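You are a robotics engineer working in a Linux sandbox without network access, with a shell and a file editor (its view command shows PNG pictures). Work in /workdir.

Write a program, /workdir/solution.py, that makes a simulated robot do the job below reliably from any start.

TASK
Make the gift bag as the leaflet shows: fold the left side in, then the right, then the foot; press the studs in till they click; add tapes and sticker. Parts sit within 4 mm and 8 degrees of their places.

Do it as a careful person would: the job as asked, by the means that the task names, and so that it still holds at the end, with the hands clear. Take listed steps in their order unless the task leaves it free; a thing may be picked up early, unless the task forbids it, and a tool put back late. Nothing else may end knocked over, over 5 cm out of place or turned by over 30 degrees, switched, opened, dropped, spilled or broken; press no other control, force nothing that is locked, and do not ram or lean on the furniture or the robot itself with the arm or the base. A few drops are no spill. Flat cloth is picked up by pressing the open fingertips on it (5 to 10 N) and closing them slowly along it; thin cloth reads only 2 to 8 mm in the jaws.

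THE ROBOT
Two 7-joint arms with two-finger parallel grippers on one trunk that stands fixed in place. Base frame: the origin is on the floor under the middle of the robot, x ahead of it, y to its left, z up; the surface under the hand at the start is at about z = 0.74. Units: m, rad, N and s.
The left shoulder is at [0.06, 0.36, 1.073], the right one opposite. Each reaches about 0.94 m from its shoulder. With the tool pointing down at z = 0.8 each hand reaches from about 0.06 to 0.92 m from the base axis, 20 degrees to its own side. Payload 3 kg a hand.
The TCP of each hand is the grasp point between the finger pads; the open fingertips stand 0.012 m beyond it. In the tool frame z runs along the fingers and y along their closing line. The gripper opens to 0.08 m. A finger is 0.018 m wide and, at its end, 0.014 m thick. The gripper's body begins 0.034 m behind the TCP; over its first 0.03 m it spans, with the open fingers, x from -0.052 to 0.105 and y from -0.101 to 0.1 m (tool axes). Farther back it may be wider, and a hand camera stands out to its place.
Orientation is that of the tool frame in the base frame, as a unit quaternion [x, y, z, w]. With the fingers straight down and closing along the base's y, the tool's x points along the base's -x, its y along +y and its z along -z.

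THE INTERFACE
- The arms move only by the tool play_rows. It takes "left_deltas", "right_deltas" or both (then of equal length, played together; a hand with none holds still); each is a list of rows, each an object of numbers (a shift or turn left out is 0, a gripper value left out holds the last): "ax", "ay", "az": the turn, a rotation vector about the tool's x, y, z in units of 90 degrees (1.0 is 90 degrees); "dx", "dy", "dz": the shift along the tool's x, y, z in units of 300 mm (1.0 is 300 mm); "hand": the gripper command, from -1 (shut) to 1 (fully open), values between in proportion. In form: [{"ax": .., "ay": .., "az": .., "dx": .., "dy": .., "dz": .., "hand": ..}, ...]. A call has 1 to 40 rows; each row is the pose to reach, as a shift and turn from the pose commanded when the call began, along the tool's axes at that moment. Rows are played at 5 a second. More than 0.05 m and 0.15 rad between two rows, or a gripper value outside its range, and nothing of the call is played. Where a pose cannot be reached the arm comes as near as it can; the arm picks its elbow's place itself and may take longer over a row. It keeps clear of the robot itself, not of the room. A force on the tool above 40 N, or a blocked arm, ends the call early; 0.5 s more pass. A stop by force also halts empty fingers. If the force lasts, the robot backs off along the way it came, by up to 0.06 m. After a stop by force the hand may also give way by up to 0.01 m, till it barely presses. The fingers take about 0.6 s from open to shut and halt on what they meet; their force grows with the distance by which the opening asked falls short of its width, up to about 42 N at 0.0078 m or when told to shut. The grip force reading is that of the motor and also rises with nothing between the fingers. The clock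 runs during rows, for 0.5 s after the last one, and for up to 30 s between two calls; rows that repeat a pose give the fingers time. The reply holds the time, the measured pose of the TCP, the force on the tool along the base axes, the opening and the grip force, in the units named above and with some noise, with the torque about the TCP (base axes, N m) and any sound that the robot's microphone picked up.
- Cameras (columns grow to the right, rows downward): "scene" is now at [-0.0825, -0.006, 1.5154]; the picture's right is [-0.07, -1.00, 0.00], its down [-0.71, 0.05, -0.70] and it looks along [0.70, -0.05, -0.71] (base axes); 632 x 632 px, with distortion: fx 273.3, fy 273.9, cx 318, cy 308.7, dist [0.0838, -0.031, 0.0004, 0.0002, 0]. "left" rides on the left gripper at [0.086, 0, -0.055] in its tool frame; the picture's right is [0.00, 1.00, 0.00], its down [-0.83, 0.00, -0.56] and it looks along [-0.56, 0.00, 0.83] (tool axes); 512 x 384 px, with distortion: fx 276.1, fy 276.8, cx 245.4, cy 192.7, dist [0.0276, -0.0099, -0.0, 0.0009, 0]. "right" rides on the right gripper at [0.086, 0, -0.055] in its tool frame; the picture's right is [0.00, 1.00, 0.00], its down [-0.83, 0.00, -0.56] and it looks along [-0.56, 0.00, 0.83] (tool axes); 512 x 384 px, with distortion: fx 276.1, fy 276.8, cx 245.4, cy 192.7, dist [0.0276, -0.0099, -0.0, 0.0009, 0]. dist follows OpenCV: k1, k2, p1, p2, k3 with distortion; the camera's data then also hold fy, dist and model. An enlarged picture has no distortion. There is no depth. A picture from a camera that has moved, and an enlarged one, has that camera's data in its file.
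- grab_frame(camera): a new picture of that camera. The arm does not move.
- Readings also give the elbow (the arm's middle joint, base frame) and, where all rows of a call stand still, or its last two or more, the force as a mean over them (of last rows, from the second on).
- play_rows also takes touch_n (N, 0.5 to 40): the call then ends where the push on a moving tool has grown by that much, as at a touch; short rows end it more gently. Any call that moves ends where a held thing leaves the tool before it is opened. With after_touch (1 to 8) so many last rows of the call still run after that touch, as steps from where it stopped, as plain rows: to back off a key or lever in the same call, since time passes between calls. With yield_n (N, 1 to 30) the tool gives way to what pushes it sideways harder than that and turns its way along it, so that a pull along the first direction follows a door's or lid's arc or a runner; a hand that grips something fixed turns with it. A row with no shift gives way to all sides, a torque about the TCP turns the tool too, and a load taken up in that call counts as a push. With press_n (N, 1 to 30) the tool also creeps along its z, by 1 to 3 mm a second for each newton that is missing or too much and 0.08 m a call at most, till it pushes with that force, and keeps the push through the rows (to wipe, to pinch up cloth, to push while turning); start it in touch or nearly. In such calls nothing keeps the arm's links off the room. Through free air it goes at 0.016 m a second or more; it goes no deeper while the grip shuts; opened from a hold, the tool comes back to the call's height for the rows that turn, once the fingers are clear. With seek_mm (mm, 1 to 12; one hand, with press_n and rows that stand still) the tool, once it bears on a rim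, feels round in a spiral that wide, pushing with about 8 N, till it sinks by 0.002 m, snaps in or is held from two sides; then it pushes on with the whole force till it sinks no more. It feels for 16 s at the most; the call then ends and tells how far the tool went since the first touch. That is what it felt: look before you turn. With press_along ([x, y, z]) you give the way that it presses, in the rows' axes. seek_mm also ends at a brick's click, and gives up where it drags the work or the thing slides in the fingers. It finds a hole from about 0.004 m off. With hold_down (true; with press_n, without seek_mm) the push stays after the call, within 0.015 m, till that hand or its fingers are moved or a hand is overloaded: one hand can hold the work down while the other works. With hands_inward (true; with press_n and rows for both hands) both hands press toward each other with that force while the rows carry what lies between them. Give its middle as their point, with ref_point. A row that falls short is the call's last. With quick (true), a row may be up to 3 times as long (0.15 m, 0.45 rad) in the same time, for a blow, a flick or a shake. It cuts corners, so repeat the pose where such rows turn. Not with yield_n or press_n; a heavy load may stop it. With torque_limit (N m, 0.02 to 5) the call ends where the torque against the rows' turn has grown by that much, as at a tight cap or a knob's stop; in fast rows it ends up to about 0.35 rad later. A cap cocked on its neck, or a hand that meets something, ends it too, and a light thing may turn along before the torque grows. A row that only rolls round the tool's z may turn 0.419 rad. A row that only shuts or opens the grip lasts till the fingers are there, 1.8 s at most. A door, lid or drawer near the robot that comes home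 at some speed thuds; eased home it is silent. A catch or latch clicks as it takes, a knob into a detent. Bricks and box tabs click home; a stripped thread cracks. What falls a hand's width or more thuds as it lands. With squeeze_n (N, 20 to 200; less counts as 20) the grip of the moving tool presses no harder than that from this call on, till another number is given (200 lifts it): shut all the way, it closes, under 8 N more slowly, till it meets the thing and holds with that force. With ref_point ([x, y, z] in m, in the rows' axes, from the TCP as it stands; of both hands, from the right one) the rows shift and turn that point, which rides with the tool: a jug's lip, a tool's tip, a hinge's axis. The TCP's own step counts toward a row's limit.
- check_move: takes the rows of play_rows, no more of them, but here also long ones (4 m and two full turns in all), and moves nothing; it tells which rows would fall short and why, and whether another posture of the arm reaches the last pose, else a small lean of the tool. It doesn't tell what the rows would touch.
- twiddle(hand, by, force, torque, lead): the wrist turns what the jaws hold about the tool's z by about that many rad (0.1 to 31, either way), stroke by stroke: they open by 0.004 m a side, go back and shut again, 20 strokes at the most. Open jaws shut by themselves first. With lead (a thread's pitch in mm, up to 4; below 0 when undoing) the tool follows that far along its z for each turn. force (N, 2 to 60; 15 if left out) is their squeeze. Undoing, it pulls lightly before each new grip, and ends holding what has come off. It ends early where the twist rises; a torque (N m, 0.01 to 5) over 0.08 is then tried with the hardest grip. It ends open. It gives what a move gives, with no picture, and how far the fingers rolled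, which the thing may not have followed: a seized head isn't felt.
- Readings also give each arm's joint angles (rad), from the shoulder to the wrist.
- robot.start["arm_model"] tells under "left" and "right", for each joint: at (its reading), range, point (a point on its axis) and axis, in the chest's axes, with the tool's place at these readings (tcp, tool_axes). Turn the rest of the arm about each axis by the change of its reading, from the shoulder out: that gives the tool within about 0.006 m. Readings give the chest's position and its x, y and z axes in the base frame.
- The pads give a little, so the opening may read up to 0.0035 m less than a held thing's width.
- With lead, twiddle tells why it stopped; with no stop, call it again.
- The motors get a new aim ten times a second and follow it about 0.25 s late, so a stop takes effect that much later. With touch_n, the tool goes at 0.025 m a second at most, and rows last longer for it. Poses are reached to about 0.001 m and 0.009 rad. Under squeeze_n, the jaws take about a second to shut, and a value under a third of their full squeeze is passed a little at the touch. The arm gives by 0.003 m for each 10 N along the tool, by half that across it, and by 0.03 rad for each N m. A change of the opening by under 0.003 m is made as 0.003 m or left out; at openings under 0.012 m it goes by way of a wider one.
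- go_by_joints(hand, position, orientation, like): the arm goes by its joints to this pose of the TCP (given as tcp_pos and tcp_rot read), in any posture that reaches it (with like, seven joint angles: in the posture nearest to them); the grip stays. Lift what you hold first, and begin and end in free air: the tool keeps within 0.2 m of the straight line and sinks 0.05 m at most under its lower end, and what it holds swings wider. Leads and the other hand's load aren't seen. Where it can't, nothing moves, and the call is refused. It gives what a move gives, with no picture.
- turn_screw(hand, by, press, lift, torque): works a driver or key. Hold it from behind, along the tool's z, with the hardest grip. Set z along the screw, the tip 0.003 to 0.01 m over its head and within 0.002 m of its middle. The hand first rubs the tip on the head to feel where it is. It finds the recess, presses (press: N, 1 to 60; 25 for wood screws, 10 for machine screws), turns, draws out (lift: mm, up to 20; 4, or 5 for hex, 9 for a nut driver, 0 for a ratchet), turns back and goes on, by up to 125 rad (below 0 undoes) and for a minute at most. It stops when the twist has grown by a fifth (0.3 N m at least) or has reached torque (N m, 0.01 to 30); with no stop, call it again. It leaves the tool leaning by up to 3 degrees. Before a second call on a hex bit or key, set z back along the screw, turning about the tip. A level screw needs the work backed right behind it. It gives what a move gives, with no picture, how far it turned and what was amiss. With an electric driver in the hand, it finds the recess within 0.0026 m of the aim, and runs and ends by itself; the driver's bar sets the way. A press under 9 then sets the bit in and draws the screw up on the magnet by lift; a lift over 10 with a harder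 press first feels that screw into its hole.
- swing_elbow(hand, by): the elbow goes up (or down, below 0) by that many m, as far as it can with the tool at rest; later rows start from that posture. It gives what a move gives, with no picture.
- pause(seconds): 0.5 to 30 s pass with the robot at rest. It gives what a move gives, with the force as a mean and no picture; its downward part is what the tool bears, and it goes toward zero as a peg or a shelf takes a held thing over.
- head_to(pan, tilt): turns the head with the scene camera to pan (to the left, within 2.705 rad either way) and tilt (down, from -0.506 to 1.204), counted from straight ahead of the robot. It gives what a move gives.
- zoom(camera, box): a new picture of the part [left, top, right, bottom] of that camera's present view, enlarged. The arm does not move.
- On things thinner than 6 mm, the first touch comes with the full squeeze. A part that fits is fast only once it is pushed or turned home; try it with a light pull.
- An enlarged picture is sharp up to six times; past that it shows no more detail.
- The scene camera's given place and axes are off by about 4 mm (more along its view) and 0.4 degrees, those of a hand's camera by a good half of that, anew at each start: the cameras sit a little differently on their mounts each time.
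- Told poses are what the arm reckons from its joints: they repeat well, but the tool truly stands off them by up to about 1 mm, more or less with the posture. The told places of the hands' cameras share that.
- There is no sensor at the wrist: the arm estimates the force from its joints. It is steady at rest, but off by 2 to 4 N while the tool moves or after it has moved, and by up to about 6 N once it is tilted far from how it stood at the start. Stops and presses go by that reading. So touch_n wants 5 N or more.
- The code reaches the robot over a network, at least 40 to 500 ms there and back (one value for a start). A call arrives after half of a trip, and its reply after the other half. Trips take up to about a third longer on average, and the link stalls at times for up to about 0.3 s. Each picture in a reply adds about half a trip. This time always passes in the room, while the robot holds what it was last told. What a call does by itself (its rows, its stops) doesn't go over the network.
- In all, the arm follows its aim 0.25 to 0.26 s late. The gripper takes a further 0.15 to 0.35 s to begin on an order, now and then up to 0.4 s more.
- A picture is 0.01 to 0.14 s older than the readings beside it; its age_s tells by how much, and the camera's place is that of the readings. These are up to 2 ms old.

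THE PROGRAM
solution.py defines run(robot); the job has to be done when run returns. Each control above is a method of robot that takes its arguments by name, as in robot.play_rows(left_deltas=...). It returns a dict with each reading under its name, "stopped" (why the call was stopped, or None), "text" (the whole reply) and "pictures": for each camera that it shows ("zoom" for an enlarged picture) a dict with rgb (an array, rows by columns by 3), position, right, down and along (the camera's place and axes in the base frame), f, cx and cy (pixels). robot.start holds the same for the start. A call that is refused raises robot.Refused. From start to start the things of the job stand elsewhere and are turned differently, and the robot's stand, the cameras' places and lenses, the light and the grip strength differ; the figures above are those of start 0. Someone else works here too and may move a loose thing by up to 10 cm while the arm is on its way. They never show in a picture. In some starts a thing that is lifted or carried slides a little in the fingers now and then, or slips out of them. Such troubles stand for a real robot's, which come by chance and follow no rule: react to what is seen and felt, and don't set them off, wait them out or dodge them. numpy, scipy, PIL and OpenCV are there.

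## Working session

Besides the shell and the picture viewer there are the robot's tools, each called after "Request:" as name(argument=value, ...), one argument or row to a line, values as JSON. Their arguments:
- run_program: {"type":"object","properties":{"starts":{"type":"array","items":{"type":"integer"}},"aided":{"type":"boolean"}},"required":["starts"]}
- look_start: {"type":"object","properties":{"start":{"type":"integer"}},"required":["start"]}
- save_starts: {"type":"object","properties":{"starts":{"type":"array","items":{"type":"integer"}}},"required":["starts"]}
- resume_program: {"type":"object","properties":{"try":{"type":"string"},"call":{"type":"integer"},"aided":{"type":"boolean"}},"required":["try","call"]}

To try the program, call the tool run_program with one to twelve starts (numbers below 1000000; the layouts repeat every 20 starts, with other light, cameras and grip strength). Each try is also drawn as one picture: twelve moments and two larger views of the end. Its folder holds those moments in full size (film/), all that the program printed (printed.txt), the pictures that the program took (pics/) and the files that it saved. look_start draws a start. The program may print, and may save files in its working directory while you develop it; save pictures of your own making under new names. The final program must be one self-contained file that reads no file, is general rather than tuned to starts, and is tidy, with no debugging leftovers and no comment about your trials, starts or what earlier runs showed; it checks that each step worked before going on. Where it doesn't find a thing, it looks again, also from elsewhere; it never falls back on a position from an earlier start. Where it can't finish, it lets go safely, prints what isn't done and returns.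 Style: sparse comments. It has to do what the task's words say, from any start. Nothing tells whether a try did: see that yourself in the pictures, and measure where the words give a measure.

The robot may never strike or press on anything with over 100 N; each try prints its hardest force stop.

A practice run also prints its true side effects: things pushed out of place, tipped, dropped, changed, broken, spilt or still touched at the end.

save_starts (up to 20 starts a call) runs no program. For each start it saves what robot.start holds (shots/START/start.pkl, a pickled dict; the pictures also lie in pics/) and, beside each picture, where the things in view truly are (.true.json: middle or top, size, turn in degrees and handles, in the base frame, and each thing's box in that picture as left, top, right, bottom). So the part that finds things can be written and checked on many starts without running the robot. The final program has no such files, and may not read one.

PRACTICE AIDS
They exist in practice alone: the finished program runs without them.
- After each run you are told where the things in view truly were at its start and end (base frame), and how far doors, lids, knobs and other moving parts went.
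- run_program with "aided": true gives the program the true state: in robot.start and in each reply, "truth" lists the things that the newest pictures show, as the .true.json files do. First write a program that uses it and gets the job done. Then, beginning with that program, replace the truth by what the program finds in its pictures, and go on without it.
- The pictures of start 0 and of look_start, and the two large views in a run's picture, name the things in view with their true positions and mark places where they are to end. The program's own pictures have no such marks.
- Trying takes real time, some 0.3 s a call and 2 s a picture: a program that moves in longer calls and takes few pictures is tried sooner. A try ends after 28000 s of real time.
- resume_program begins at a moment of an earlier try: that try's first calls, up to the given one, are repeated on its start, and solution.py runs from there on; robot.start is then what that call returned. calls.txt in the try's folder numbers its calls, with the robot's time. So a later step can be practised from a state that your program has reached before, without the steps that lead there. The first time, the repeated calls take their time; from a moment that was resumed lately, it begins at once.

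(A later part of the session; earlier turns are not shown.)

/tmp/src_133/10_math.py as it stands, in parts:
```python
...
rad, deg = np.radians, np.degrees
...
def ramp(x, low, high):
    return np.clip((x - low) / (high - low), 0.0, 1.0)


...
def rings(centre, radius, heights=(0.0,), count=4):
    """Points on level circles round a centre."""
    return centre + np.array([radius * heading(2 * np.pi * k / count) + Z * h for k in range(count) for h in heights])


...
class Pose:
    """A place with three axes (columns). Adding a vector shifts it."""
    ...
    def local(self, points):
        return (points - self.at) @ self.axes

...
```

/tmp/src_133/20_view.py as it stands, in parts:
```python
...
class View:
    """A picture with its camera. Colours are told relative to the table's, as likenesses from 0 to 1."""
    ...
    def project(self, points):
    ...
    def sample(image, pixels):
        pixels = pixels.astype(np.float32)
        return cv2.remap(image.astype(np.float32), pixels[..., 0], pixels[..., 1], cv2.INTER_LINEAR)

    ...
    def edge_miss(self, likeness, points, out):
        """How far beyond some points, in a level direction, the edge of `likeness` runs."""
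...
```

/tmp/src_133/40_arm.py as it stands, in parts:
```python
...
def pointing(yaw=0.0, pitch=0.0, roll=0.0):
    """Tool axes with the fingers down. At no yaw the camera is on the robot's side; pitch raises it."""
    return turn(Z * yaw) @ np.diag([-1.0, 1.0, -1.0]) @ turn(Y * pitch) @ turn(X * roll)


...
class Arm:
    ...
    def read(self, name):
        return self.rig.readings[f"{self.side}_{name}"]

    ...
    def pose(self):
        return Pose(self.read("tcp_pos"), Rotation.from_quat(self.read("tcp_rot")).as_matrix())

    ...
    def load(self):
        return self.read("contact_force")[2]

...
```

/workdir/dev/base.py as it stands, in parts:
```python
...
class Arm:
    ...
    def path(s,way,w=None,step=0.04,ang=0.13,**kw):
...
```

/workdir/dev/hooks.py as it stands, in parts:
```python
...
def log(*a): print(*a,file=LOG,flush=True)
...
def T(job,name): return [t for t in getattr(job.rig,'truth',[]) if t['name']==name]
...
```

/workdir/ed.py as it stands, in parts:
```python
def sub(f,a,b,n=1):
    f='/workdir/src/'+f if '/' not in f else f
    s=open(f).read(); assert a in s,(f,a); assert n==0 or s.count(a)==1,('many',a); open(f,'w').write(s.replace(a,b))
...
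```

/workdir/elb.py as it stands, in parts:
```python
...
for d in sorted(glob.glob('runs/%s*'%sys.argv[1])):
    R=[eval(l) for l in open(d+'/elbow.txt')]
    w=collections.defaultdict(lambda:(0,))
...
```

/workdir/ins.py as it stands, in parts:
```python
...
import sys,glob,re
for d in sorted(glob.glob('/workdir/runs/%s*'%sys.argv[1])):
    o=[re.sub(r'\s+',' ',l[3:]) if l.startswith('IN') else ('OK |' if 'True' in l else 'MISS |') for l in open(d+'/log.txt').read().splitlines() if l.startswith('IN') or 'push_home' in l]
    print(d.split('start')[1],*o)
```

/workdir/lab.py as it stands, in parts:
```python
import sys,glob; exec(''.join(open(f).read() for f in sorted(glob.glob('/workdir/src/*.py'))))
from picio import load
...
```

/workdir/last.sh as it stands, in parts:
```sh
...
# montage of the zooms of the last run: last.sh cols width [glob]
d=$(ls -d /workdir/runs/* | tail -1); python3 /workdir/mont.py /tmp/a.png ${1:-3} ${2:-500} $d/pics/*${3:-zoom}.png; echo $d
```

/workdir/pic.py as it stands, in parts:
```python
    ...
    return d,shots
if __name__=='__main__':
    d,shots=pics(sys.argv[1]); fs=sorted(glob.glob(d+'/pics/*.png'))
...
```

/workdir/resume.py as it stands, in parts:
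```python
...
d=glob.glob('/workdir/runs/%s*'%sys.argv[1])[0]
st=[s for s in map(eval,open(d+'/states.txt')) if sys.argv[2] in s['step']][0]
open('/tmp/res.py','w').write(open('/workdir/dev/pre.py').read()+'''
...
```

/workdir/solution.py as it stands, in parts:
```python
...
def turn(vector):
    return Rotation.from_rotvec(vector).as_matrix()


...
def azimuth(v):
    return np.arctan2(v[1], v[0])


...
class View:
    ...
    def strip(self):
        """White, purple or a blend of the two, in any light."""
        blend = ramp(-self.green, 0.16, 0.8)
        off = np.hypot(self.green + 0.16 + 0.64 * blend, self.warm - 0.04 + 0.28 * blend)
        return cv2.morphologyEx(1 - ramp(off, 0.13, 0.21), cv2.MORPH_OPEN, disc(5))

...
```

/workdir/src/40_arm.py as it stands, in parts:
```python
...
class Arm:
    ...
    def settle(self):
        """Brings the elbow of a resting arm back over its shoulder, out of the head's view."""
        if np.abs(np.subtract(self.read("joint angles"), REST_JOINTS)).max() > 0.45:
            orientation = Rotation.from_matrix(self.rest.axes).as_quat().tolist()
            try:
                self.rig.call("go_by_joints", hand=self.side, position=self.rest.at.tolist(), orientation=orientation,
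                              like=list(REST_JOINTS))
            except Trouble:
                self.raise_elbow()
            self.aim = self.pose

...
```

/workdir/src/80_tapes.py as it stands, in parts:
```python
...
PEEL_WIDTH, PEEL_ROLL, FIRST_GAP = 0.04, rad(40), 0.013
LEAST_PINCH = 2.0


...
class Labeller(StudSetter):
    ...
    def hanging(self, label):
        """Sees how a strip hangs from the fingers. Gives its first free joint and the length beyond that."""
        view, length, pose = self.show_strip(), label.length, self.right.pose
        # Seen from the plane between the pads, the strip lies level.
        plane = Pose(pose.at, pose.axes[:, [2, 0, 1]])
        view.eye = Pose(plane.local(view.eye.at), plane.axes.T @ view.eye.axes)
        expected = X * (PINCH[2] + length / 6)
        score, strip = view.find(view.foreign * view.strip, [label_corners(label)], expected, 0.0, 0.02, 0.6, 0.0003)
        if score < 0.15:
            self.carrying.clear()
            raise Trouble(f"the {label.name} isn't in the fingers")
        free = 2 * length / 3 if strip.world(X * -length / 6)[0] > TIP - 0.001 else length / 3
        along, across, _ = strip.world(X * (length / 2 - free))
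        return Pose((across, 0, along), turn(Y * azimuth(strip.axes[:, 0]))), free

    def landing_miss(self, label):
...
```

```bash
cd /workdir; mkdir -p t; cat > t/hang_off.py <<'E'
import re,glob,sys,json,pickle,numpy as np,cv2
sys.path.insert(0,'/workdir'); import picio
exec(''.join(open(f).read() for f in sorted(glob.glob('/workdir/src/*.py'))))
np.set_printoptions(precision=2,suppress=True,linewidth=200)
def samples():
    for d in sorted(glob.glob('/workdir/runs/*/elbow.txt')):
        d=d[:-10]
        if not glob.glob(d+'/states.txt'): continue
        st=eval(open(d+'/states.txt').read().splitlines()[-1]); EL=[eval(l) for l in open(d+'/elbow.txt')]
        pics=[]
        for f in sorted(glob.glob(d+'/pics/*_zoom.json')):
            if 'true' in f: continue
            j=json.load(open(f))
            if j['along'][1]<-0.7 and j['position'][2]<1.3 and abs(j['along'][0])<0.05 and abs(j['along'][2]+0.643)<0.03: pics.append(f[:-5]+'.png')
        H=[]
        for l in open(d+'/log.txt'):
            m=re.search(r'refit S\(\S+ \S+ (\S+)\) err \[([^\]]*)\] (\S+)',l)
            if m: err=list(map(float,m.group(2).split()))
            m=re.search(r'^ *(\d+).*hanging x (\S+) p (\S+) skew (\S+)',l)
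            if m: H.append(dict(n=int(m.group(1)),x=float(m.group(2)),skew=float(m.group(4)),err=err[0]))
            m=re.search(r'label_error seen \[([^\]]*)\].*true \[\(array\(\[([^\]]*)\]\), ([-0-9.]+)',l)
            if m and H:
                u,v,z=map(float,m.group(2).split(',')); k=int(np.argmin(abs(np.array([-35,80,23])-v))); H[-1].update(k=k,dv=v-(-35,80,23)[k],seen=float(m.group(1).split()[1])-(-35,80,23)[k])
        if len(H)!=len(pics): print('skip',d,len(H),len(pics)); continue
        for h,p in zip(H,pics):
            if 'dv' in h:
                h.update(pic=p,mount=np.array(st['mounts']['left']),tint=np.array(st['tints']['left']),pose=Pose([e for e in EL if e[0]<=h['n']][-1][5],pointing(roll=rad(-40)))); yield h
if __name__=='__main__':
    R=[]; tiles=[]
    for h in samples():
        view=View(picio.load(h['pic']),'left',h['mount'],h['tint']); pose=h['pose']
        plane=Pose(pose.at,pose.axes[:,[2,0,1]]); view.eye=Pose(plane.local(view.eye.at),plane.axes.T@view.eye.axes)
        out=[]
        for zs in (np.linspace(-0.011,-0.005,9),np.linspace(-0.005,0.0,9)):
            for side in (-1,1):
                out.append(1e3*side*view.edge_miss(view.foreign,np.c_[zs,np.full(9,side*0.009),np.full(9,-0.012)],Y*side))
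        R.append([h['k'],h['x'],h['err'],h['dv'],h['seen']]+out)
        if len(tiles)<12 and len(R)%4==0:
            im=view.rgb[...,::-1].astype(np.uint8).copy()
            for side in(-1,1):
                for q in view.project(np.c_[np.linspace(-0.011,0.012,9),np.full(9,side*0.009),np.full(9,-0.012)]): cv2.circle(im,tuple(np.round(q).astype(int)),2,(0,0,255),-1)
            tiles.append(cv2.resize(im,(400,300)))
    R=np.array(R); np.save('/tmp/R.npy',R); print(R[:12]); print(len(R),R.mean(0),R.std(0))
    cv2.imwrite('/tmp/a.png',np.vstack([np.hstack(tiles[i:i+4]) for i in (0,4)]))
E
python3 t/hang_off.py
```

```text
[[ 0.    0.    0.8   1.    0.5  -0.    0.   -1.05  1.24]
 [ 1.    0.6  -0.1   0.    1.   -0.    0.   -0.55  1.01]
 [ 2.    0.3  -0.9   0.    0.5  -0.    0.   -6.31  6.92]
 [ 0.    0.    0.8   0.9   1.   -0.    0.   -0.53  0.93]
 [ 1.    0.6   1.2   1.1   1.5  -0.24  1.31 -0.23  1.26]
 [ 2.    1.1   0.8   0.    0.   -0.    0.   -5.52  7.72]
 [ 0.    1.8   1.2   3.    3.   -0.    0.   -0.11  2.59]
 [ 1.    1.6   1.3   3.2   3.5  -0.    0.   -0.38  2.95]
 [ 2.    1.7   0.3   0.2   1.   -0.    0.   -4.88  0.  ]
 [ 0.   -0.1   0.2   0.   -0.5  -0.    0.   -1.76  0.58]
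 [ 1.    0.9   0.1  -1.    0.   -0.    0.   -1.99  1.38]
 [ 2.    0.2  -0.1   0.    0.   -0.    0.   -6.65  6.5 ]]
111 [ 1.    0.03  0.43  0.3   0.01 -0.18  0.1  -2.29  2.07] [0.82 1.04 0.62 1.22 1.22 0.49 0.28 2.21 2.51]
```

View /tmp/a.png

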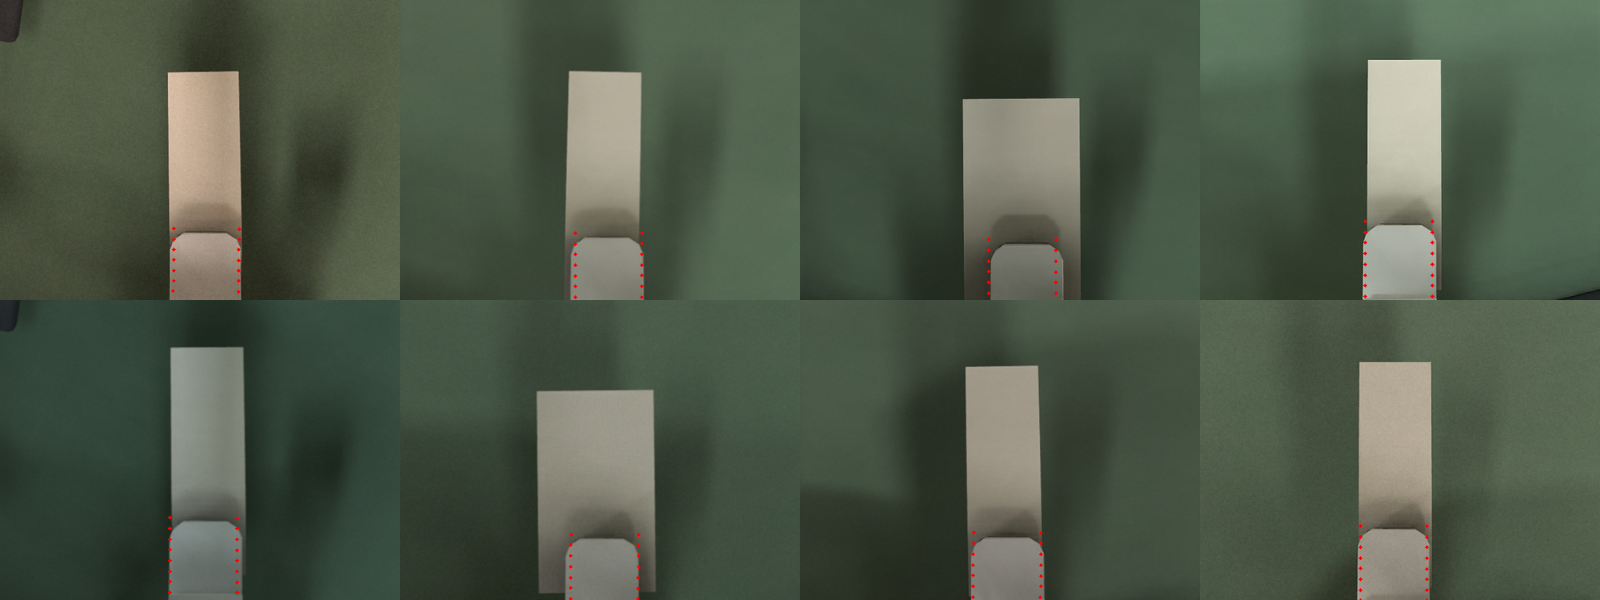

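```bash
cd /workdir; cat > t/hang2.py <<'E'
exec(open('/workdir/t/hang_off.py').read().split("if __name__")[0])
R=[]
for h in samples():
    view=View(picio.load(h['pic']),'left',h['mount'],h['tint']); pose=h['pose']
    plane=Pose(pose.at,pose.axes[:,[2,0,1]]); view.eye=Pose(plane.local(view.eye.at),plane.axes.T@view.eye.axes)
    back=np.array([0.003,0,-0.014])
    level=np.median(view.sample(view.light,view.project(rings(back,0.002))[None]))
    like=ramp(view.light/level,0.75,0.95)
    out=[1e3*side*view.edge_miss(like,np.c_[np.linspace(-0.001,0.006,9),np.full(9,side*0.009),np.full(9,-0.014)],Y*side) for side in(-1,1)]
    xs=np.arange(-150,151)*1e-4
    prof=view.sample(view.light,view.project(np.array([[(z,x,-0.014) for x in xs] for z in np.linspace(0.0,0.006,9)]))).mean(0)
    g=prof[6:]-prof[:-6]; xm=xs[3:-3]
    sh=np.arange(-40,41)*1e-4
    sc=[np.interp(s-0.009,xm,g)-np.interp(s+0.009,xm,g) for s in sh]
    R.append([h['k'],h['x'],h['err'],h['dv'],h['seen']]+out+[np.mean(out),1e3*sh[np.argmax(sc)]])
R=np.array(R); np.save('/tmp/R.npy',R); print(R[:15]); print(len(R),R.mean(0),R.std(0))
for c in(7,8):
    for tgt in(3,4):
        A=np.c_[np.ones(len(R)),R[:,c],R[:,1]-R[:,c],R[:,2]]; k=np.linalg.lstsq(A,R[:,tgt],rcond=None)[0]
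        print(c,tgt,k,(R[:,tgt]-A@k).std().round(2),'plain',(R[:,tgt]-R[:,c]).mean().round(2),(R[:,tgt]-R[:,c]).std().round(2),np.sort(abs(R[:,tgt]-R[:,c]))[-4:],'before',np.sort(abs(R[:,tgt]))[-4:])
E
python3 t/hang2.py
```

```text
[[ 0.    0.    0.8   1.    0.5  -0.99  1.26  0.13  1.3 ]
 [ 1.    0.6  -0.1   0.    1.   -0.57  1.05  0.24 -0.6 ]
 [ 2.    0.3  -0.9   0.    0.5  -6.39  1.27 -2.56  1.3 ]
 [ 0.    0.    0.8   0.9   1.   -0.49  1.    0.25  1.1 ]
 [ 1.    0.6   1.2   1.1   1.5  -0.29  1.29  0.5   1.4 ]
 [ 2.    1.1   0.8   0.    0.   -0.39  1.14  0.37 -0.4 ]
 [ 0.    1.8   1.2   3.    3.   -0.24  1.34  0.55 -0.2 ]
 [ 1.    1.6   1.3   3.2   3.5  -0.42  1.18  0.38 -0.5 ]
 [ 2.    1.7   0.3   0.2   1.   -0.15  1.42  0.63  1.4 ]
 [ 0.   -0.1   0.2   0.   -0.5  -1.84 -0.31 -1.07 -1.9 ]
 [ 1.    0.9   0.1  -1.    0.   -1.97 -0.45 -1.21 -2.1 ]
 [ 2.    0.2  -0.1   0.    0.   -2.06 -0.53 -1.3  -0.5 ]
 [ 0.   -0.6   0.9   0.8   0.5  -1.9  -0.44 -1.17 -1.9 ]
 [ 1.   -1.3   1.3   1.2   1.1  -1.63 -0.12 -0.87 -0.1 ]
 [ 2.   -0.9   0.9  -1.   -0.5  -1.82 -0.38 -1.1  -0.3 ]]
111 [ 1.    0.03  0.43  0.3   0.01 -1.11  0.7  -0.2   0.13] [0.82 1.04 0.62 1.22 1.22 1.24 0.61 0.78 0.95]
7 3 [0.   0.59 0.33 0.8 ] 0.95 plain 0.51 1.23 [2.66 2.82 3.48 5.2 ] before [3.  3.  3.2 4. ]
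7 4 [-0.28  0.66  0.45  0.72] 0.91 plain 0.21 1.24 [3.06 3.12 3.16 4.2 ] before [2.5 3.  3.  3.5]
8 3 [-0.07  0.49  0.39  0.81] 0.96 plain 0.18 1.51 [3.5 3.5 3.7 4.2] before [3.  3.  3.2 4. ]
8 4 [-0.34  0.6   0.5   0.73] 0.92 plain -0.12 1.52 [3.2 3.4 4.  4. ] before [2.5 3.  3.  3.5]
```

```bash
cd /workdir; grep -n -B8 -A8 -m1 "recover" <(sed -n '/setting stud 3/,$p' runs/140_start183/log.txt) | sed -E "s/ang \[.*\] studs/studs/; s/ +/ /g" | cut -c1-150; grep -l thud runs/1[2-4]*/log.txt; cat > /tmp/st.py <<'E'
import json,glob,sys
for d in sys.argv[1:]:
    seen={}
    for f in sorted(glob.glob(d+'/pics/*.true.json')):
        J=json.load(open(f)); J=J if isinstance(J,list) else J.get('things',J)
        for t in J:
            if t['name']=='gold press stud': seen.setdefault(tuple(t['centre']),[]).append(f.split('/')[-1][:3])
    print(d,[(k,v[0],v[-1]) for k,v in seen.items()][-8:])
E
ls runs/140_start183/pics | grep -c true; python3 /tmp/st.py runs/140_start183
```

```text
1- 339 610 >attempt setting stud 3
2- 339 610 free_shift [0. 0. 0.] cost 0.000 room 0.030
3- 343 618 examine at [359.7 357.1 749. ] tilt 0 az 0 err [-0.3 0.1 0. ] true tilt 0
4- 343 618 grasp_plan yaw 0 pitch 0 at [0. 0. 4.5] room 0.0271
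5: 345 622 >recover 
6- 349 628 survey S(0.505 0.087 -90) err [2.2 0.3 0.2] 0.2 studs [] fix 3
7- 349 628 free_shift [0. 0. 0.] cost 0.000 room 0.027
8- 351 628 survey S(0.505 0.087 -90) err [2.2 0.3 0.2] 0.2 studs [] fix 3
9- 384 729 >recover 
10- 388 738 survey S(0.505 0.087 -90) err [2.2 0.3 0.2] 0.2 studs [] fix 3
11- 388 738 free_shift [0. 0. 0.] cost 0.000 room 0.027
12- 390 738 survey S(0.505 0.087 -90) err [2.2 0.3 0.2] 0.2 studs [] fix 3
13- 425 841 >recover 
runs/125_start64/log.txt
0
runs/140_start183 []
```

```bash
cd /workdir; cat > /tmp/e.py <<'E'
from ed import *
sub('80_tapes.py','LEAST_PINCH = 2.0\n','LEAST_PINCH = 5.0\n')
sub('80_tapes.py','''        return Pose((across, 0, along), turn(Y * azimuth(strip.axes[:, 0]))), free
''','''        # Of a small offset, about half is the two arms' disagreement.
        across -= np.clip(across / 2, -0.001, 0.001)
        return Pose((across, 0, along), turn(Y * azimuth(strip.axes[:, 0]))), free
''')
E
./py.sh /tmp/e.py; ./build.sh; python3 /tmp/unused.py; awk 'length>120' solution.py | wc -l; diff /tmp/final_134.py solution.py; rm -rf /tmp/src_141; cp -r src /tmp/src_141; cp solution.py /tmp/final_141.py
```

```text
1852 solution.py
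once: ['numpy', 'run', '__add__']
undefined in move {'width', 'step'}
0
583c583
< FIXTURES = {"leaflet": ("foreign", rad(-30), (-0.21, 0, 0), (0.21, 0, 0.305)),
---
> FIXTURES = {"leaflet": ("foreign", rad(-30), (-0.21, 0, 0), (0.21, 0.005, 0.305)),
1089c1089
<                     and not any(box.blocks(view.eye.at, place[None], -0.002 * (box.low[1] < 0))[0] for box in printed)):
---
>                     and not any(box.blocks(view.eye.at, place[None], -0.002)[0] for box in printed)):
1612a1613
> LEAST_PINCH = 5.0
1662a1664,1671
>     def pinch(self, pose):
>         """Flattens a strip's end gently between the pads. Where they halt short of a hold, they shut anew."""
>         arm = self.right
>         arm.move(pose, width=0.0, squeeze_n=20)
>         if arm.read("finger_force") < LEAST_PINCH and arm.width < 0.004:
>             arm.move(pose + pose.axes[:, 1] * -0.003, width=FIRST_GAP)
>         arm.move(pose, width=0.0, squeeze_n=200)
> 
1685,1686c1694
<         arm.move(pinching(label, strip, 0, 0.0), width=0.0, squeeze_n=20)
<         arm.move(arm.aim, width=0.0, squeeze_n=200)
---
>         self.pinch(pinching(label, strip, 0, 0.0))
1724a1733,1734
>         # Of a small offset, about half is the two arms' disagreement.
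>         across -= np.clip(across / 2, -0.001, 0.001)
```

Request:
run_program(
  starts=[210,211,212,213,214,215,216,217,218,219],
  aided=false,
)

```text
start 210: the program ran to its end; ended at 644 s after 393 calls; force stops 0; side effects: none; picture: runs/141_start210/film.png
truly, at the start (base frame, m): printed sheet middle [0.393, 0.0, 0.74], turned -97.0 degrees; white tape strip middle [0.37, -0.305, 0.785], turned -98.0 degrees; white tape strip middle [0.43, -0.313, 0.785], turned -98.0 degrees; purple sticker middle [0.494, -0.32, 0.786], turned -98.0 degrees; gold press stud middle [0.483, 0.331, 0.747], turned 76.0 degrees; leaflet middle [0.681, 0.042, 0.873], turned -91.0 degrees; stud holder middle [0.418, 0.29, 0.748], turned -90.0 degrees; printed sheet left flap middle [0.409, 0.123, 0.756], turned to 19.7 degrees (shut 180.0, open 0.0); tape strip holder middle [0.432, -0.334, 0.762], turned -98.0 degrees; printed sheet right flap middle [0.38, -0.123, 0.756], turned to 19.7 degrees (shut 180.0, open 0.0); printed sheet foot flap middle [0.266, 0.016, 0.751], turned to 32.0 degrees (shut 180.0, open 0.0)
truly, at the end (base frame, m): printed sheet middle [0.411, 0.039, 0.74], turned -97.0 degrees; white tape strip middle [0.49, 0.03, 0.744], turned -96.0 degrees; white tape strip middle [0.375, 0.044, 0.744], turned -97.0 degrees; purple sticker middle [0.433, 0.036, 0.744], turned -96.0 degrees; gold press stud middle [0.316, -0.005, 0.749], turned -13.0 degrees; gold press stud middle [0.329, 0.104, 0.749], turned -33.0 degrees; gold press stud middle [0.322, 0.049, 0.749], turned 178.0 degrees; tape strip holder middle [0.432, -0.334, 0.762], turned -98.0 degrees; stud holder middle [0.418, 0.29, 0.748], turned -90.0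 degrees
truly, parts that move: printed sheet left flap turns from 180 (shut) to 0 (open) degrees: 19.7 at the start, 19.7 to 180.3 on the way, 179.6 at the end; printed sheet right flap turns from 180 (shut) to 0 (open) degrees: 19.7 at the start, 19.7 to 180.3 on the way, 179.7 at the end; printed sheet foot flap turns from 180 (shut) to 0 (open) degrees: 32 at the start, 32 to 180.3 on the way, 179.6 at the end
The gift bag is made.

start 211: the program ran to its end; ended at 914 s after 516 calls; force stops 0; side effects: press stud does not stay where it was left; picture: runs/141_start211/film.png
truly, at the start (base frame, m): printed sheet middle [0.466, -0.095, 0.74], turned -102.0 degrees; white tape strip middle [0.346, -0.388, 0.785], turned -84.0 degrees; white tape strip middle [0.405, -0.382, 0.785], turned -84.0 degrees; purple sticker middle [0.47, -0.373, 0.786], turned -84.0 degrees; gold press stud middle [0.594, 0.294, 0.747], turned 116.0 degrees; gold press stud middle [0.583, 0.213, 0.747], turned 18.0 degrees; leaflet middle [0.72, 0.022, 0.873], turned -90.0 degrees; stud holder middle [0.468, 0.24, 0.748], turned -90.0 degrees; printed sheet right flap middle [0.442, -0.217, 0.756], turned to 19.5 degrees (shut 180.0, open 0.0); printed sheet left flap middle [0.492, 0.025, 0.756], turned to 19.5 degrees (shut 180.0, open 0.0); tape strip holder middle [0.412, -0.401, 0.762], turned -84.0 degrees; printed sheet foot flap middle [0.341, -0.069, 0.751], turned to 32.0 degrees (shut 180.0, open 0.0)
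truly, at the end (base frame, m): printed sheet middle [0.493, -0.034, 0.74], turned -92.0 degrees; white tape strip middle [0.346, -0.388, 0.785], turned -84.0 degrees; white tape strip middle [0.405, -0.382, 0.785], turned -84.0 degrees; purple sticker middle [0.47, -0.373, 0.786], turned -84.0 degrees; gold press stud middle [0.406, 0.024, 0.749], turned 119.0 degrees; gold press stud middle [0.404, -0.031, 0.749], turned 113.0 degrees; tape strip holder middle [0.412, -0.401, 0.762], turned -84.0 degrees; stud holder middle [0.468, 0.24, 0.748], turned -90.0 degrees
truly, parts that move: printed sheet right flap turns from 180 (shut) to 0 (open) degrees: 19.5 at the start, 19.2 to 180.3 on the way, 179.7 at the end; printed sheet left flap turns from 180 (shut) to 0 (open) degrees: 19.5 at the start, 19.4 to 180.3 on the way, 179.6 at the end; printed sheet foot flap turns from 180 (shut) to 0 (open) degrees: 32 at the start, 32 to 180.3 on the way, 179.6 at the end
setting stud 2: the stud doesn't click
setting stud 3: no loose stud is to be seen
setting stud 3: no loose stud is to be seen
setting stud 3: no loose stud is to be seen
setting stud 3: no loose stud is to be seen
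setting stud 3: no loose stud is to be seen
setting stud 3: no loose stud is to be seen
Not done: setting stud 3; laying the first tape; smoothing the first tape; laying the second tape; smoothing the second tape; laying the sticker; smoothing the sticker; leaving the bag on the table

start 212: the program ran to its end; ended at 753 s after 456 calls; force stops 0; side effects: none; picture: runs/141_start212/film.png
truly, at the start (base frame, m): printed sheet middle [0.516, -0.017, 0.74], turned -78.0 degrees; white tape strip middle [0.399, -0.411, 0.785], turned -58.0 degrees; white tape strip middle [0.449, -0.379, 0.785], turned -58.0 degrees; purple sticker middle [0.503, -0.343, 0.786], turned -58.0 degrees; gold press stud middle [0.422, 0.158, 0.747], turned -130.0 degrees; gold press stud middle [0.583, -0.006, 0.748], turned 18.0 degrees; gold press stud middle [0.47, 0.283, 0.747], turned -74.0 degrees; tape strip holder middle [0.464, -0.394, 0.762], turned -58.0 degrees; stud holder middle [0.518, 0.24, 0.748], turned -90.0 degrees; printed sheet right flap middle [0.543, -0.138, 0.756], turned to 19.7 degrees (shut 180.0, open 0.0); printed sheet left flap middle [0.492, 0.104, 0.756], turned to 19.7 degrees (shut 180.0, open 0.0); leaflet middle [0.783, 0.004, 0.873], turned -89.0 degrees; printed sheet foot flap middle [0.391, -0.044, 0.751], turned to 32.0 degrees (shut 180.0, open 0.0)
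truly, at the end (base frame, m): printed sheet middle [0.526, 0.001, 0.74], turned -88.0 degrees; white tape strip middle [0.491, 0.0, 0.744], turned -89.0 degrees; white tape strip middle [0.605, 0.003, 0.744], turned -88.0 degrees; purple sticker middle [0.548, 0.001, 0.744], turned -88.0 degrees; gold press stud middle [0.437, -0.002, 0.749], turned -129.0 degrees; gold press stud middle [0.439, -0.057, 0.749], turned 21.0 degrees; gold press stud middle [0.436, 0.053, 0.749], turned -139.0 degrees; tape strip holder middle [0.464, -0.394, 0.762], turned -58.0 degrees; stud holder middle [0.518, 0.24, 0.748], turned -90.0 degrees
truly, parts that move: printed sheet right flap turns from 180 (shut) to 0 (open) degrees: 19.7 at the start, 19.7 to 180.3 on the way, 179.7 at the end; printed sheet left flap turns from 180 (shut) to 0 (open) degrees: 19.7 at the start, 19 to 180.3 on the way, 179.6 at the end; printed sheet foot flap turns from 180 (shut) to 0 (open) degrees: 32 at the start, 32 to 180.3 on the way, 179.6 at the end
The gift bag is made.

start 213: the program ran to its end; ended at 664 s after 366 calls; force stops 0; side effects: none; picture: runs/141_start213/film.png
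truly, at the start (base frame, m): printed sheet middle [0.429, -0.097, 0.74], turned -98.0 degrees; white tape strip middle [0.426, -0.387, 0.785], turned -126.0 degrees; white tape strip middle [0.475, -0.422, 0.785], turned -126.0 degrees; purple sticker middle [0.529, -0.458, 0.786], turned -126.0 degrees; gold press stud middle [0.594, -0.089, 0.747], turned 46.0 degrees; gold press stud middle [0.588, -0.131, 0.747], turned 168.0 degrees; printed sheet left flap middle [0.448, 0.025, 0.756], turned to 19.5 degrees (shut 180.0, open 0.0); tape strip holder middle [0.467, -0.441, 0.762], turned -126.0 degrees; leaflet middle [0.73, -0.129, 0.873], turned -91.0 degrees; stud holder middle [0.452, 0.202, 0.748], turned -126.0 degrees; printed sheet right flap middle [0.414, -0.22, 0.756], turned to 19.5 degrees (shut 180.0, open 0.0); printed sheet foot flap middle [0.303, -0.08, 0.751], turned to 32.0 degrees (shut 180.0, open 0.0)
truly, at the end (base frame, m): printed sheet middle [0.45, -0.035, 0.74], turned -96.0 degrees; white tape strip middle [0.53, -0.044, 0.744], turned -96.0 degrees; white tape strip middle [0.416, -0.031, 0.744], turned -96.0 degrees; purple sticker middle [0.473, -0.037, 0.744], turned -96.0 degrees; gold press stud middle [0.362, -0.025, 0.749], turned -137.0 degrees; gold press stud middle [0.368, 0.029, 0.749], turned 38.0 degrees; gold press stud middle [0.356, -0.08, 0.749], turned 162.0 degrees; tape strip holder middle [0.467, -0.441, 0.762], turned -126.0 degrees; stud holder middle [0.452, 0.202, 0.748], turned -126.0 degrees; box lid middle [0.63, 0.82, 0.897], turned -90.0 degrees
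truly, parts that move: printed sheet left flap turns from 180 (shut) to 0 (open) degrees: 19.5 at the start, 19.5 to 180.3 on the way, 179.6 at the end; printed sheet right flap turns from 180 (shut) to 0 (open) degrees: 19.5 at the start, 19.5 to 180.3 on the way, 179.7 at the end; printed sheet foot flap turns from 180 (shut) to 0 (open) degrees: 32 at the start, 32 to 180.3 on the way, 179.6 at the end
The gift bag is made.

start 214: the program ran to its end; ended at 255 s after 145 calls; force stops 0; side effects: none; picture: runs/141_start214/film.png
truly, at the start (base frame, m): printed sheet middle [0.635, 0.012, 0.74], turned -91.0 degrees; white tape strip middle [0.553, -0.303, 0.785], turned -95.0 degrees; white tape strip middle [0.613, -0.309, 0.785], turned -95.0 degrees; purple sticker middle [0.678, -0.313, 0.786], turned -95.0 degrees; gold press stud middle [0.735, 0.142, 0.763], turned 159.0 degrees; gold press stud middle [0.528, 0.274, 0.747], turned -71.0 degrees; gold press stud middle [0.581, 0.278, 0.747], turned 110.0 degrees; stud holder middle [0.668, 0.29, 0.748], turned -90.0 degrees; printed sheet left flap middle [0.638, 0.136, 0.756], turned to 19.6 degrees (shut 180.0, open 0.0); printed sheet right flap middle [0.634, -0.112, 0.756], turned to 19.7 degrees (shut 180.0, open 0.0); tape strip holder middle [0.616, -0.329, 0.762], turned -95.0 degrees; printed sheet foot flap middle [0.507, 0.014, 0.751], turned to 32.0 degrees (shut 180.0, open 0.0); leaflet middle [0.925, -0.012, 0.873], turned -92.0 degrees
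truly, at the end (base frame, m): printed sheet middle [0.642, 0.017, 0.74], turned -90.0 degrees; white tape strip middle [0.553, -0.303, 0.785], turned -95.0 degrees; white tape strip middle [0.613, -0.309, 0.785], turned -95.0 degrees; purple sticker middle [0.678, -0.313, 0.786], turned -95.0 degrees; gold press stud middle [0.741, 0.15, 0.759], turned 159.0 degrees; gold press stud middle [0.528, 0.274, 0.747], turned -71.0 degrees; gold press stud middle [0.581, 0.278, 0.747], turned 110.0 degrees; tape strip holder middle [0.616, -0.329, 0.762], turned -95.0 degrees
truly, parts that move: printed sheet left flap turns from 180 (shut) to 0 (open) degrees: 19.6 at the start, 11.6 to 19.6 on the way, 15.5 at the end; printed sheet right flap turns from 180 (shut) to 0 (open) degrees: 19.7 at the start, 19 to 19.7 on the way, 19 at the end; printed sheet foot flap turns from 180 (shut) to 0 (open) degrees: 32 at the start, 32 to 32 on the way, 32 at the end
folding the left side: the stud is caught in the flap
folding the left side: the stud is caught in the flap
folding the left side: the stud is caught in the flap
folding the left side: the stud is caught in the flap
folding the left side: the stud is caught in the flap
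folding the left side: the stud is caught in the flap
Not done: folding the left side; folding the right side; folding the foot; setting stud 1; setting stud 2; setting stud 3; laying the first tape; smoothing the first tape; laying the second tape; smoothing the second tape; laying the sticker; smoothing the sticker; leaving the bag on the table

start 215: the program ran to its end; ended at 819 s after 533 calls; force stops 0; side effects: none; picture: runs/141_start215/film.png
truly, at the start (base frame, m): printed sheet middle [0.393, 0.078, 0.74], turned -95.0 degrees; white tape strip middle [0.325, -0.299, 0.785], turned -56.0 degrees; white tape strip middle [0.375, -0.265, 0.785], turned -56.0 degrees; purple sticker middle [0.427, -0.227, 0.786], turned -56.0 degrees; gold press stud middle [0.391, 0.353, 0.747], turned 132.0 degrees; gold press stud middle [0.444, 0.123, 0.748], turned -94.0 degrees; gold press stud middle [0.525, 0.309, 0.747], turned -136.0 degrees; leaflet middle [0.651, 0.035, 0.873], turned -86.0 degrees; stud holder middle [0.418, 0.29, 0.748], turned -90.0 degrees; printed sheet right flap middle [0.385, -0.046, 0.756], turned to 19.5 degrees (shut 180.0, open 0.0); printed sheet left flap middle [0.404, 0.201, 0.756], turned to 19.5 degrees (shut 180.0, open 0.0); tape strip holder middle [0.39, -0.279, 0.762], turned -56.0 degrees; printed sheet foot flap middle [0.266, 0.088, 0.751], turned to 32.0 degrees (shut 180.0, open 0.0)
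truly, at the end (base frame, m): printed sheet middle [0.393, 0.031, 0.74], turned -92.0 degrees; white tape strip middle [0.357, 0.034, 0.744], turned -92.0 degrees; white tape strip middle [0.473, 0.028, 0.744], turned -92.0 degrees; purple sticker middle [0.417, 0.029, 0.744], turned -92.0 degrees; gold press stud middle [0.305, 0.034, 0.749], turned 129.0 degrees; gold press stud middle [0.302, -0.021, 0.749], turned -97.0 degrees; gold press stud middle [0.307, 0.089, 0.749], turned 134.0 degrees; tape strip holder middle [0.39, -0.279, 0.762], turned -56.0 degrees; stud holder middle [0.418, 0.29, 0.748], turned -90.0 degrees
truly, parts that move: printed sheet right flap turns from 180 (shut) to 0 (open) degrees: 19.5 at the start, 19.5 to 180.3 on the way, 179.7 at the end; printed sheet left flap turns from 180 (shut) to 0 (open) degrees: 19.5 at the start, 19.2 to 180.3 on the way, 179.6 at the end; printed sheet foot flap turns from 180 (shut) to 0 (open) degrees: 32 at the start, 32 to 180.3 on the way, 179.6 at the end
setting stud 2: the stud has gone
setting stud 2: a pose is out of reach
The gift bag is made.

start 216: the program ran to its end; ended at 735 s after 428 calls; force stops 0; side effects: none; picture: runs/141_start216/film.png
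truly, at the start (base frame, m): printed sheet middle [0.394, -0.025, 0.74], turned -93.0 degrees; white tape strip middle [0.33, -0.246, 0.785], turned -89.0 degrees; white tape strip middle [0.39, -0.245, 0.785], turned -89.0 degrees; purple sticker middle [0.455, -0.241, 0.786], turned -89.0 degrees; gold press stud middle [0.524, 0.236, 0.747], turned -28.0 degrees; gold press stud middle [0.555, -0.029, 0.747], turned -130.0 degrees; gold press stud middle [0.388, -0.008, 0.748], turned 22.0 degrees; tape strip holder middle [0.396, -0.264, 0.762], turned -89.0 degrees; leaflet middle [0.683, -0.013, 0.873], turned -91.0 degrees; stud holder middle [0.418, 0.24, 0.748], turned -90.0 degrees; printed sheet right flap middle [0.39, -0.149, 0.756], turned to 19.7 degrees (shut 180.0, open 0.0); printed sheet left flap middle [0.401, 0.098, 0.756], turned to 19.7 degrees (shut 180.0, open 0.0)
truly, at the end (base frame, m): printed sheet middle [0.4, 0.041, 0.74], turned -93.0 degrees; white tape strip middle [0.366, 0.044, 0.744], turned -93.0 degrees; white tape strip middle [0.48, 0.037, 0.744], turned -93.0 degrees; purple sticker middle [0.422, 0.04, 0.744], turned -93.0 degrees; gold press stud middle [0.315, 0.101, 0.749], turned -32.0 degrees; gold press stud middle [0.312, 0.046, 0.749], turned -133.0 degrees; gold press stud middle [0.308, -0.009, 0.749], turned 20.0 degrees; tape strip holder middle [0.396, -0.264, 0.762], turned -89.0 degrees; stud holder middle [0.418, 0.24, 0.748], turned -90.0 degrees
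truly, parts that move: printed sheet right flap turns from 180 (shut) to 0 (open) degrees: 19.7 at the start, 19.7 to 180.3 on the way, 179.7 at the end; printed sheet left flap turns from 180 (shut) to 0 (open) degrees: 19.7 at the start, 19.7 to 180.3 on the way, 179.6 at the end; printed sheet foot flap turns from 180 (shut) to 0 (open) degrees: 32 at the start, 32 to 180.3 on the way, 179.6 at the end
The gift bag is made.

start 217: the program ran to its end; ended at 972 s after 531 calls; force stops 0; side effects: none; picture: runs/141_start217/film.png
truly, at the start (base frame, m): printed sheet middle [0.399, -0.142, 0.74], turned 76.0 degrees; white tape strip middle [0.467, -0.402, 0.785], turned -104.0 degrees; white tape strip middle [0.525, -0.416, 0.785], turned -104.0 degrees; purple sticker middle [0.589, -0.43, 0.786], turned -104.0 degrees; gold press stud middle [0.363, 0.269, 0.747], turned 2.0 degrees; printed sheet left flap middle [0.369, -0.262, 0.756], turned to 19.5 degrees (shut 180.0, open 0.0); leaflet middle [0.665, -0.028, 0.873], turned -88.0 degrees; printed sheet foot flap middle [0.524, -0.172, 0.751], turned to 32.0 degrees (shut 180.0, open 0.0); tape strip holder middle [0.525, -0.437, 0.762], turned -104.0 degrees; printed sheet right flap middle [0.427, -0.021, 0.756], turned to 19.5 degrees (shut 180.0, open 0.0); stud holder middle [0.418, 0.19, 0.748], turned -90.0 degrees
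truly, at the end (base frame, m): printed sheet middle [0.381, -0.057, 0.74], turned -89.0 degrees; white tape strip middle [0.467, -0.402, 0.785], turned -104.0 degrees; white tape strip middle [0.525, -0.416, 0.785], turned -104.0 degrees; purple sticker middle [0.589, -0.43, 0.786], turned -104.0 degrees; gold press stud middle [0.292, -0.058, 0.749], turned -84.0 degrees; gold press stud middle [0.291, -0.003, 0.749], turned 2.0 degrees; tape strip holder middle [0.525, -0.437, 0.762], turned -104.0 degrees; box lid middle [0.58, 0.82, 0.897], turned -90.0 degrees
truly, parts that move: printed sheet left flap turns from 180 (shut) to 0 (open) degrees: 19.5 at the start, 17.7 to 180.3 on the way, 179.6 at the end; printed sheet foot flap turns from 180 (shut) to 0 (open) degrees: 32 at the start, 32 to 180.3 on the way, 179.6 at the end; printed sheet right flap turns from 180 (shut) to 0 (open) degrees: 19.5 at the start, 18.1 to 180.3 on the way, 179.7 at the end
setting stud 2: stopped in row 4 (left hand): the held thing left the tool; the commanded pose is now the measured one
setting stud 3: no loose stud is to be seen
setting stud 3: no loose stud is to be seen
setting stud 3: no loose stud is to be seen
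setting stud 3: no loose stud is to be seen
setting stud 3: no loose stud is to be seen
setting stud 3: no loose stud is to be seen
Not done: setting stud 3; laying the first tape; smoothing the first tape; laying the second tape; smoothing the second tape; laying the sticker; smoothing the sticker; leaving the bag on the table

start 218: the program ran to its end; ended at 734 s after 495 calls; force stops 1, the hardest at 40 N; side effects: none; picture: runs/141_start218/film.png
truly, at the start (base frame, m): printed sheet middle [0.508, 0.006, 0.74], turned -90.0 degrees; white tape strip middle [0.466, -0.296, 0.785], turned -93.0 degrees; white tape strip middle [0.526, -0.299, 0.785], turned -93.0 degrees; purple sticker middle [0.591, -0.3, 0.786], turned -93.0 degrees; gold press stud middle [0.528, 0.303, 0.747], turned 76.0 degrees; gold press stud middle [0.547, 0.071, 0.748], turned -109.0 degrees; stud holder middle [0.468, 0.24, 0.748], turned -90.0 degrees; printed sheet left flap middle [0.509, 0.129, 0.756], turned to 19.7 degrees (shut 180.0, open 0.0); tape strip holder middle [0.53, -0.319, 0.762], turned -93.0 degrees; printed sheet right flap middle [0.509, -0.118, 0.756], turned to 19.7 degrees (shut 180.0, open 0.0); printed sheet foot flap middle [0.38, 0.006, 0.751], turned to 32.0 degrees (shut 180.0, open 0.0); leaflet middle [0.736, -0.034, 0.873], turned -88.0 degrees
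truly, at the end (base frame, m): printed sheet middle [0.497, 0.08, 0.74], turned -86.0 degrees; white tape strip middle [0.463, 0.079, 0.744], turned -87.0 degrees; white tape strip middle [0.576, 0.086, 0.744], turned -86.0 degrees; purple sticker middle [0.52, 0.082, 0.744], turned -86.0 degrees; gold press stud middle [0.408, 0.075, 0.749], turned -112.0 degrees; gold press stud middle [0.405, 0.13, 0.749], turned 81.0 degrees; gold press stud middle [0.412, 0.02, 0.749], turned -61.0 degrees; tape strip holder middle [0.53, -0.319, 0.762], turned -93.0 degrees; stud holder middle [0.468, 0.24, 0.748], turned -90.0 degrees
truly, parts that move: printed sheet left flap turns from 180 (shut) to 0 (open) degrees: 19.7 at the start, 14 to 180.3 on the way, 179.6 at the end; printed sheet right flap turns from 180 (shut) to 0 (open) degrees: 19.7 at the start, 19.5 to 180.3 on the way, 179.7 at the end; printed sheet foot flap turns from 180 (shut) to 0 (open) degrees: 32 at the start, 32 to 180.3 on the way, 179.6 at the end
setting stud 3: the stud doesn't click
The gift bag is made.

start 219: the program ran to its end; ended at 1308 s after 558 calls; force stops 0; side effects: none; picture: runs/141_start219/film.png
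truly, at the start (base frame, m): printed sheet middle [0.522, -0.186, 0.74], turned -81.0 degrees; white tape strip middle [0.537, -0.45, 0.785], turned -66.0 degrees; white tape strip middle [0.592, -0.425, 0.785], turned -66.0 degrees; purple sticker middle [0.65, -0.396, 0.786], turned -66.0 degrees; gold press stud middle [0.521, -0.114, 0.748], turned -52.0 degrees; gold press stud middle [0.579, 0.007, 0.747], turned 65.0 degrees; tape strip holder middle [0.605, -0.441, 0.762], turned -66.0 degrees; printed sheet left flap middle [0.503, -0.064, 0.756], turned to 19.6 degrees (shut 180.0, open 0.0); printed sheet right flap middle [0.543, -0.308, 0.756], turned to 19.6 degrees (shut 180.0, open 0.0); stud holder middle [0.518, 0.19, 0.748], turned -90.0 degrees; printed sheet foot flap middle [0.396, -0.207, 0.751], turned to 32.0 degrees (shut 180.0, open 0.0); leaflet middle [0.777, -0.127, 0.873], turned -91.0 degrees
truly, at the end (base frame, m): printed sheet middle [0.491, -0.053, 0.74], turned -89.0 degrees; white tape strip middle [0.537, -0.45, 0.785], turned -66.0 degrees; white tape strip middle [0.592, -0.425, 0.785], turned -66.0 degrees; purple sticker middle [0.65, -0.396, 0.786], turned -66.0 degrees; gold press stud middle [0.401, 0.0, 0.749], turned 64.0 degrees; gold press stud middle [0.402, -0.055, 0.749], turned 102.0 degrees; tape strip holder middle [0.605, -0.441, 0.762], turned -66.0 degrees
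truly, parts that move: printed sheet left flap turns from 180 (shut) to 0 (open) degrees: 19.6 at the start, 19.2 to 180.3 on the way, 179.6 at the end; printed sheet right flap turns from 180 (shut) to 0 (open) degrees: 19.6 at the start, 19.6 to 180.3 on the way, 179.7 at the end; printed sheet foot flap turns from 180 (shut) to 0 (open) degrees: 32 at the start, 32 to 180.3 on the way, 179.6 at the end
folding the left side: stopped in row 16 (left hand): the held thing left the tool; the commanded pose is now the measured one
setting stud 3: no loose stud is to be seen
setting stud 3: no loose stud is to be seen
setting stud 3: no loose stud is to be seen
setting stud 3: no loose stud is to be seen
setting stud 3: no loose stud is to be seen
setting stud 3: no loose stud is to be seen
Not done: setting stud 3; laying the first tape; smoothing the first tape; laying the second tape; smoothing the second tape; laying the sticker; smoothing the sticker; leaving the bag on the table
```

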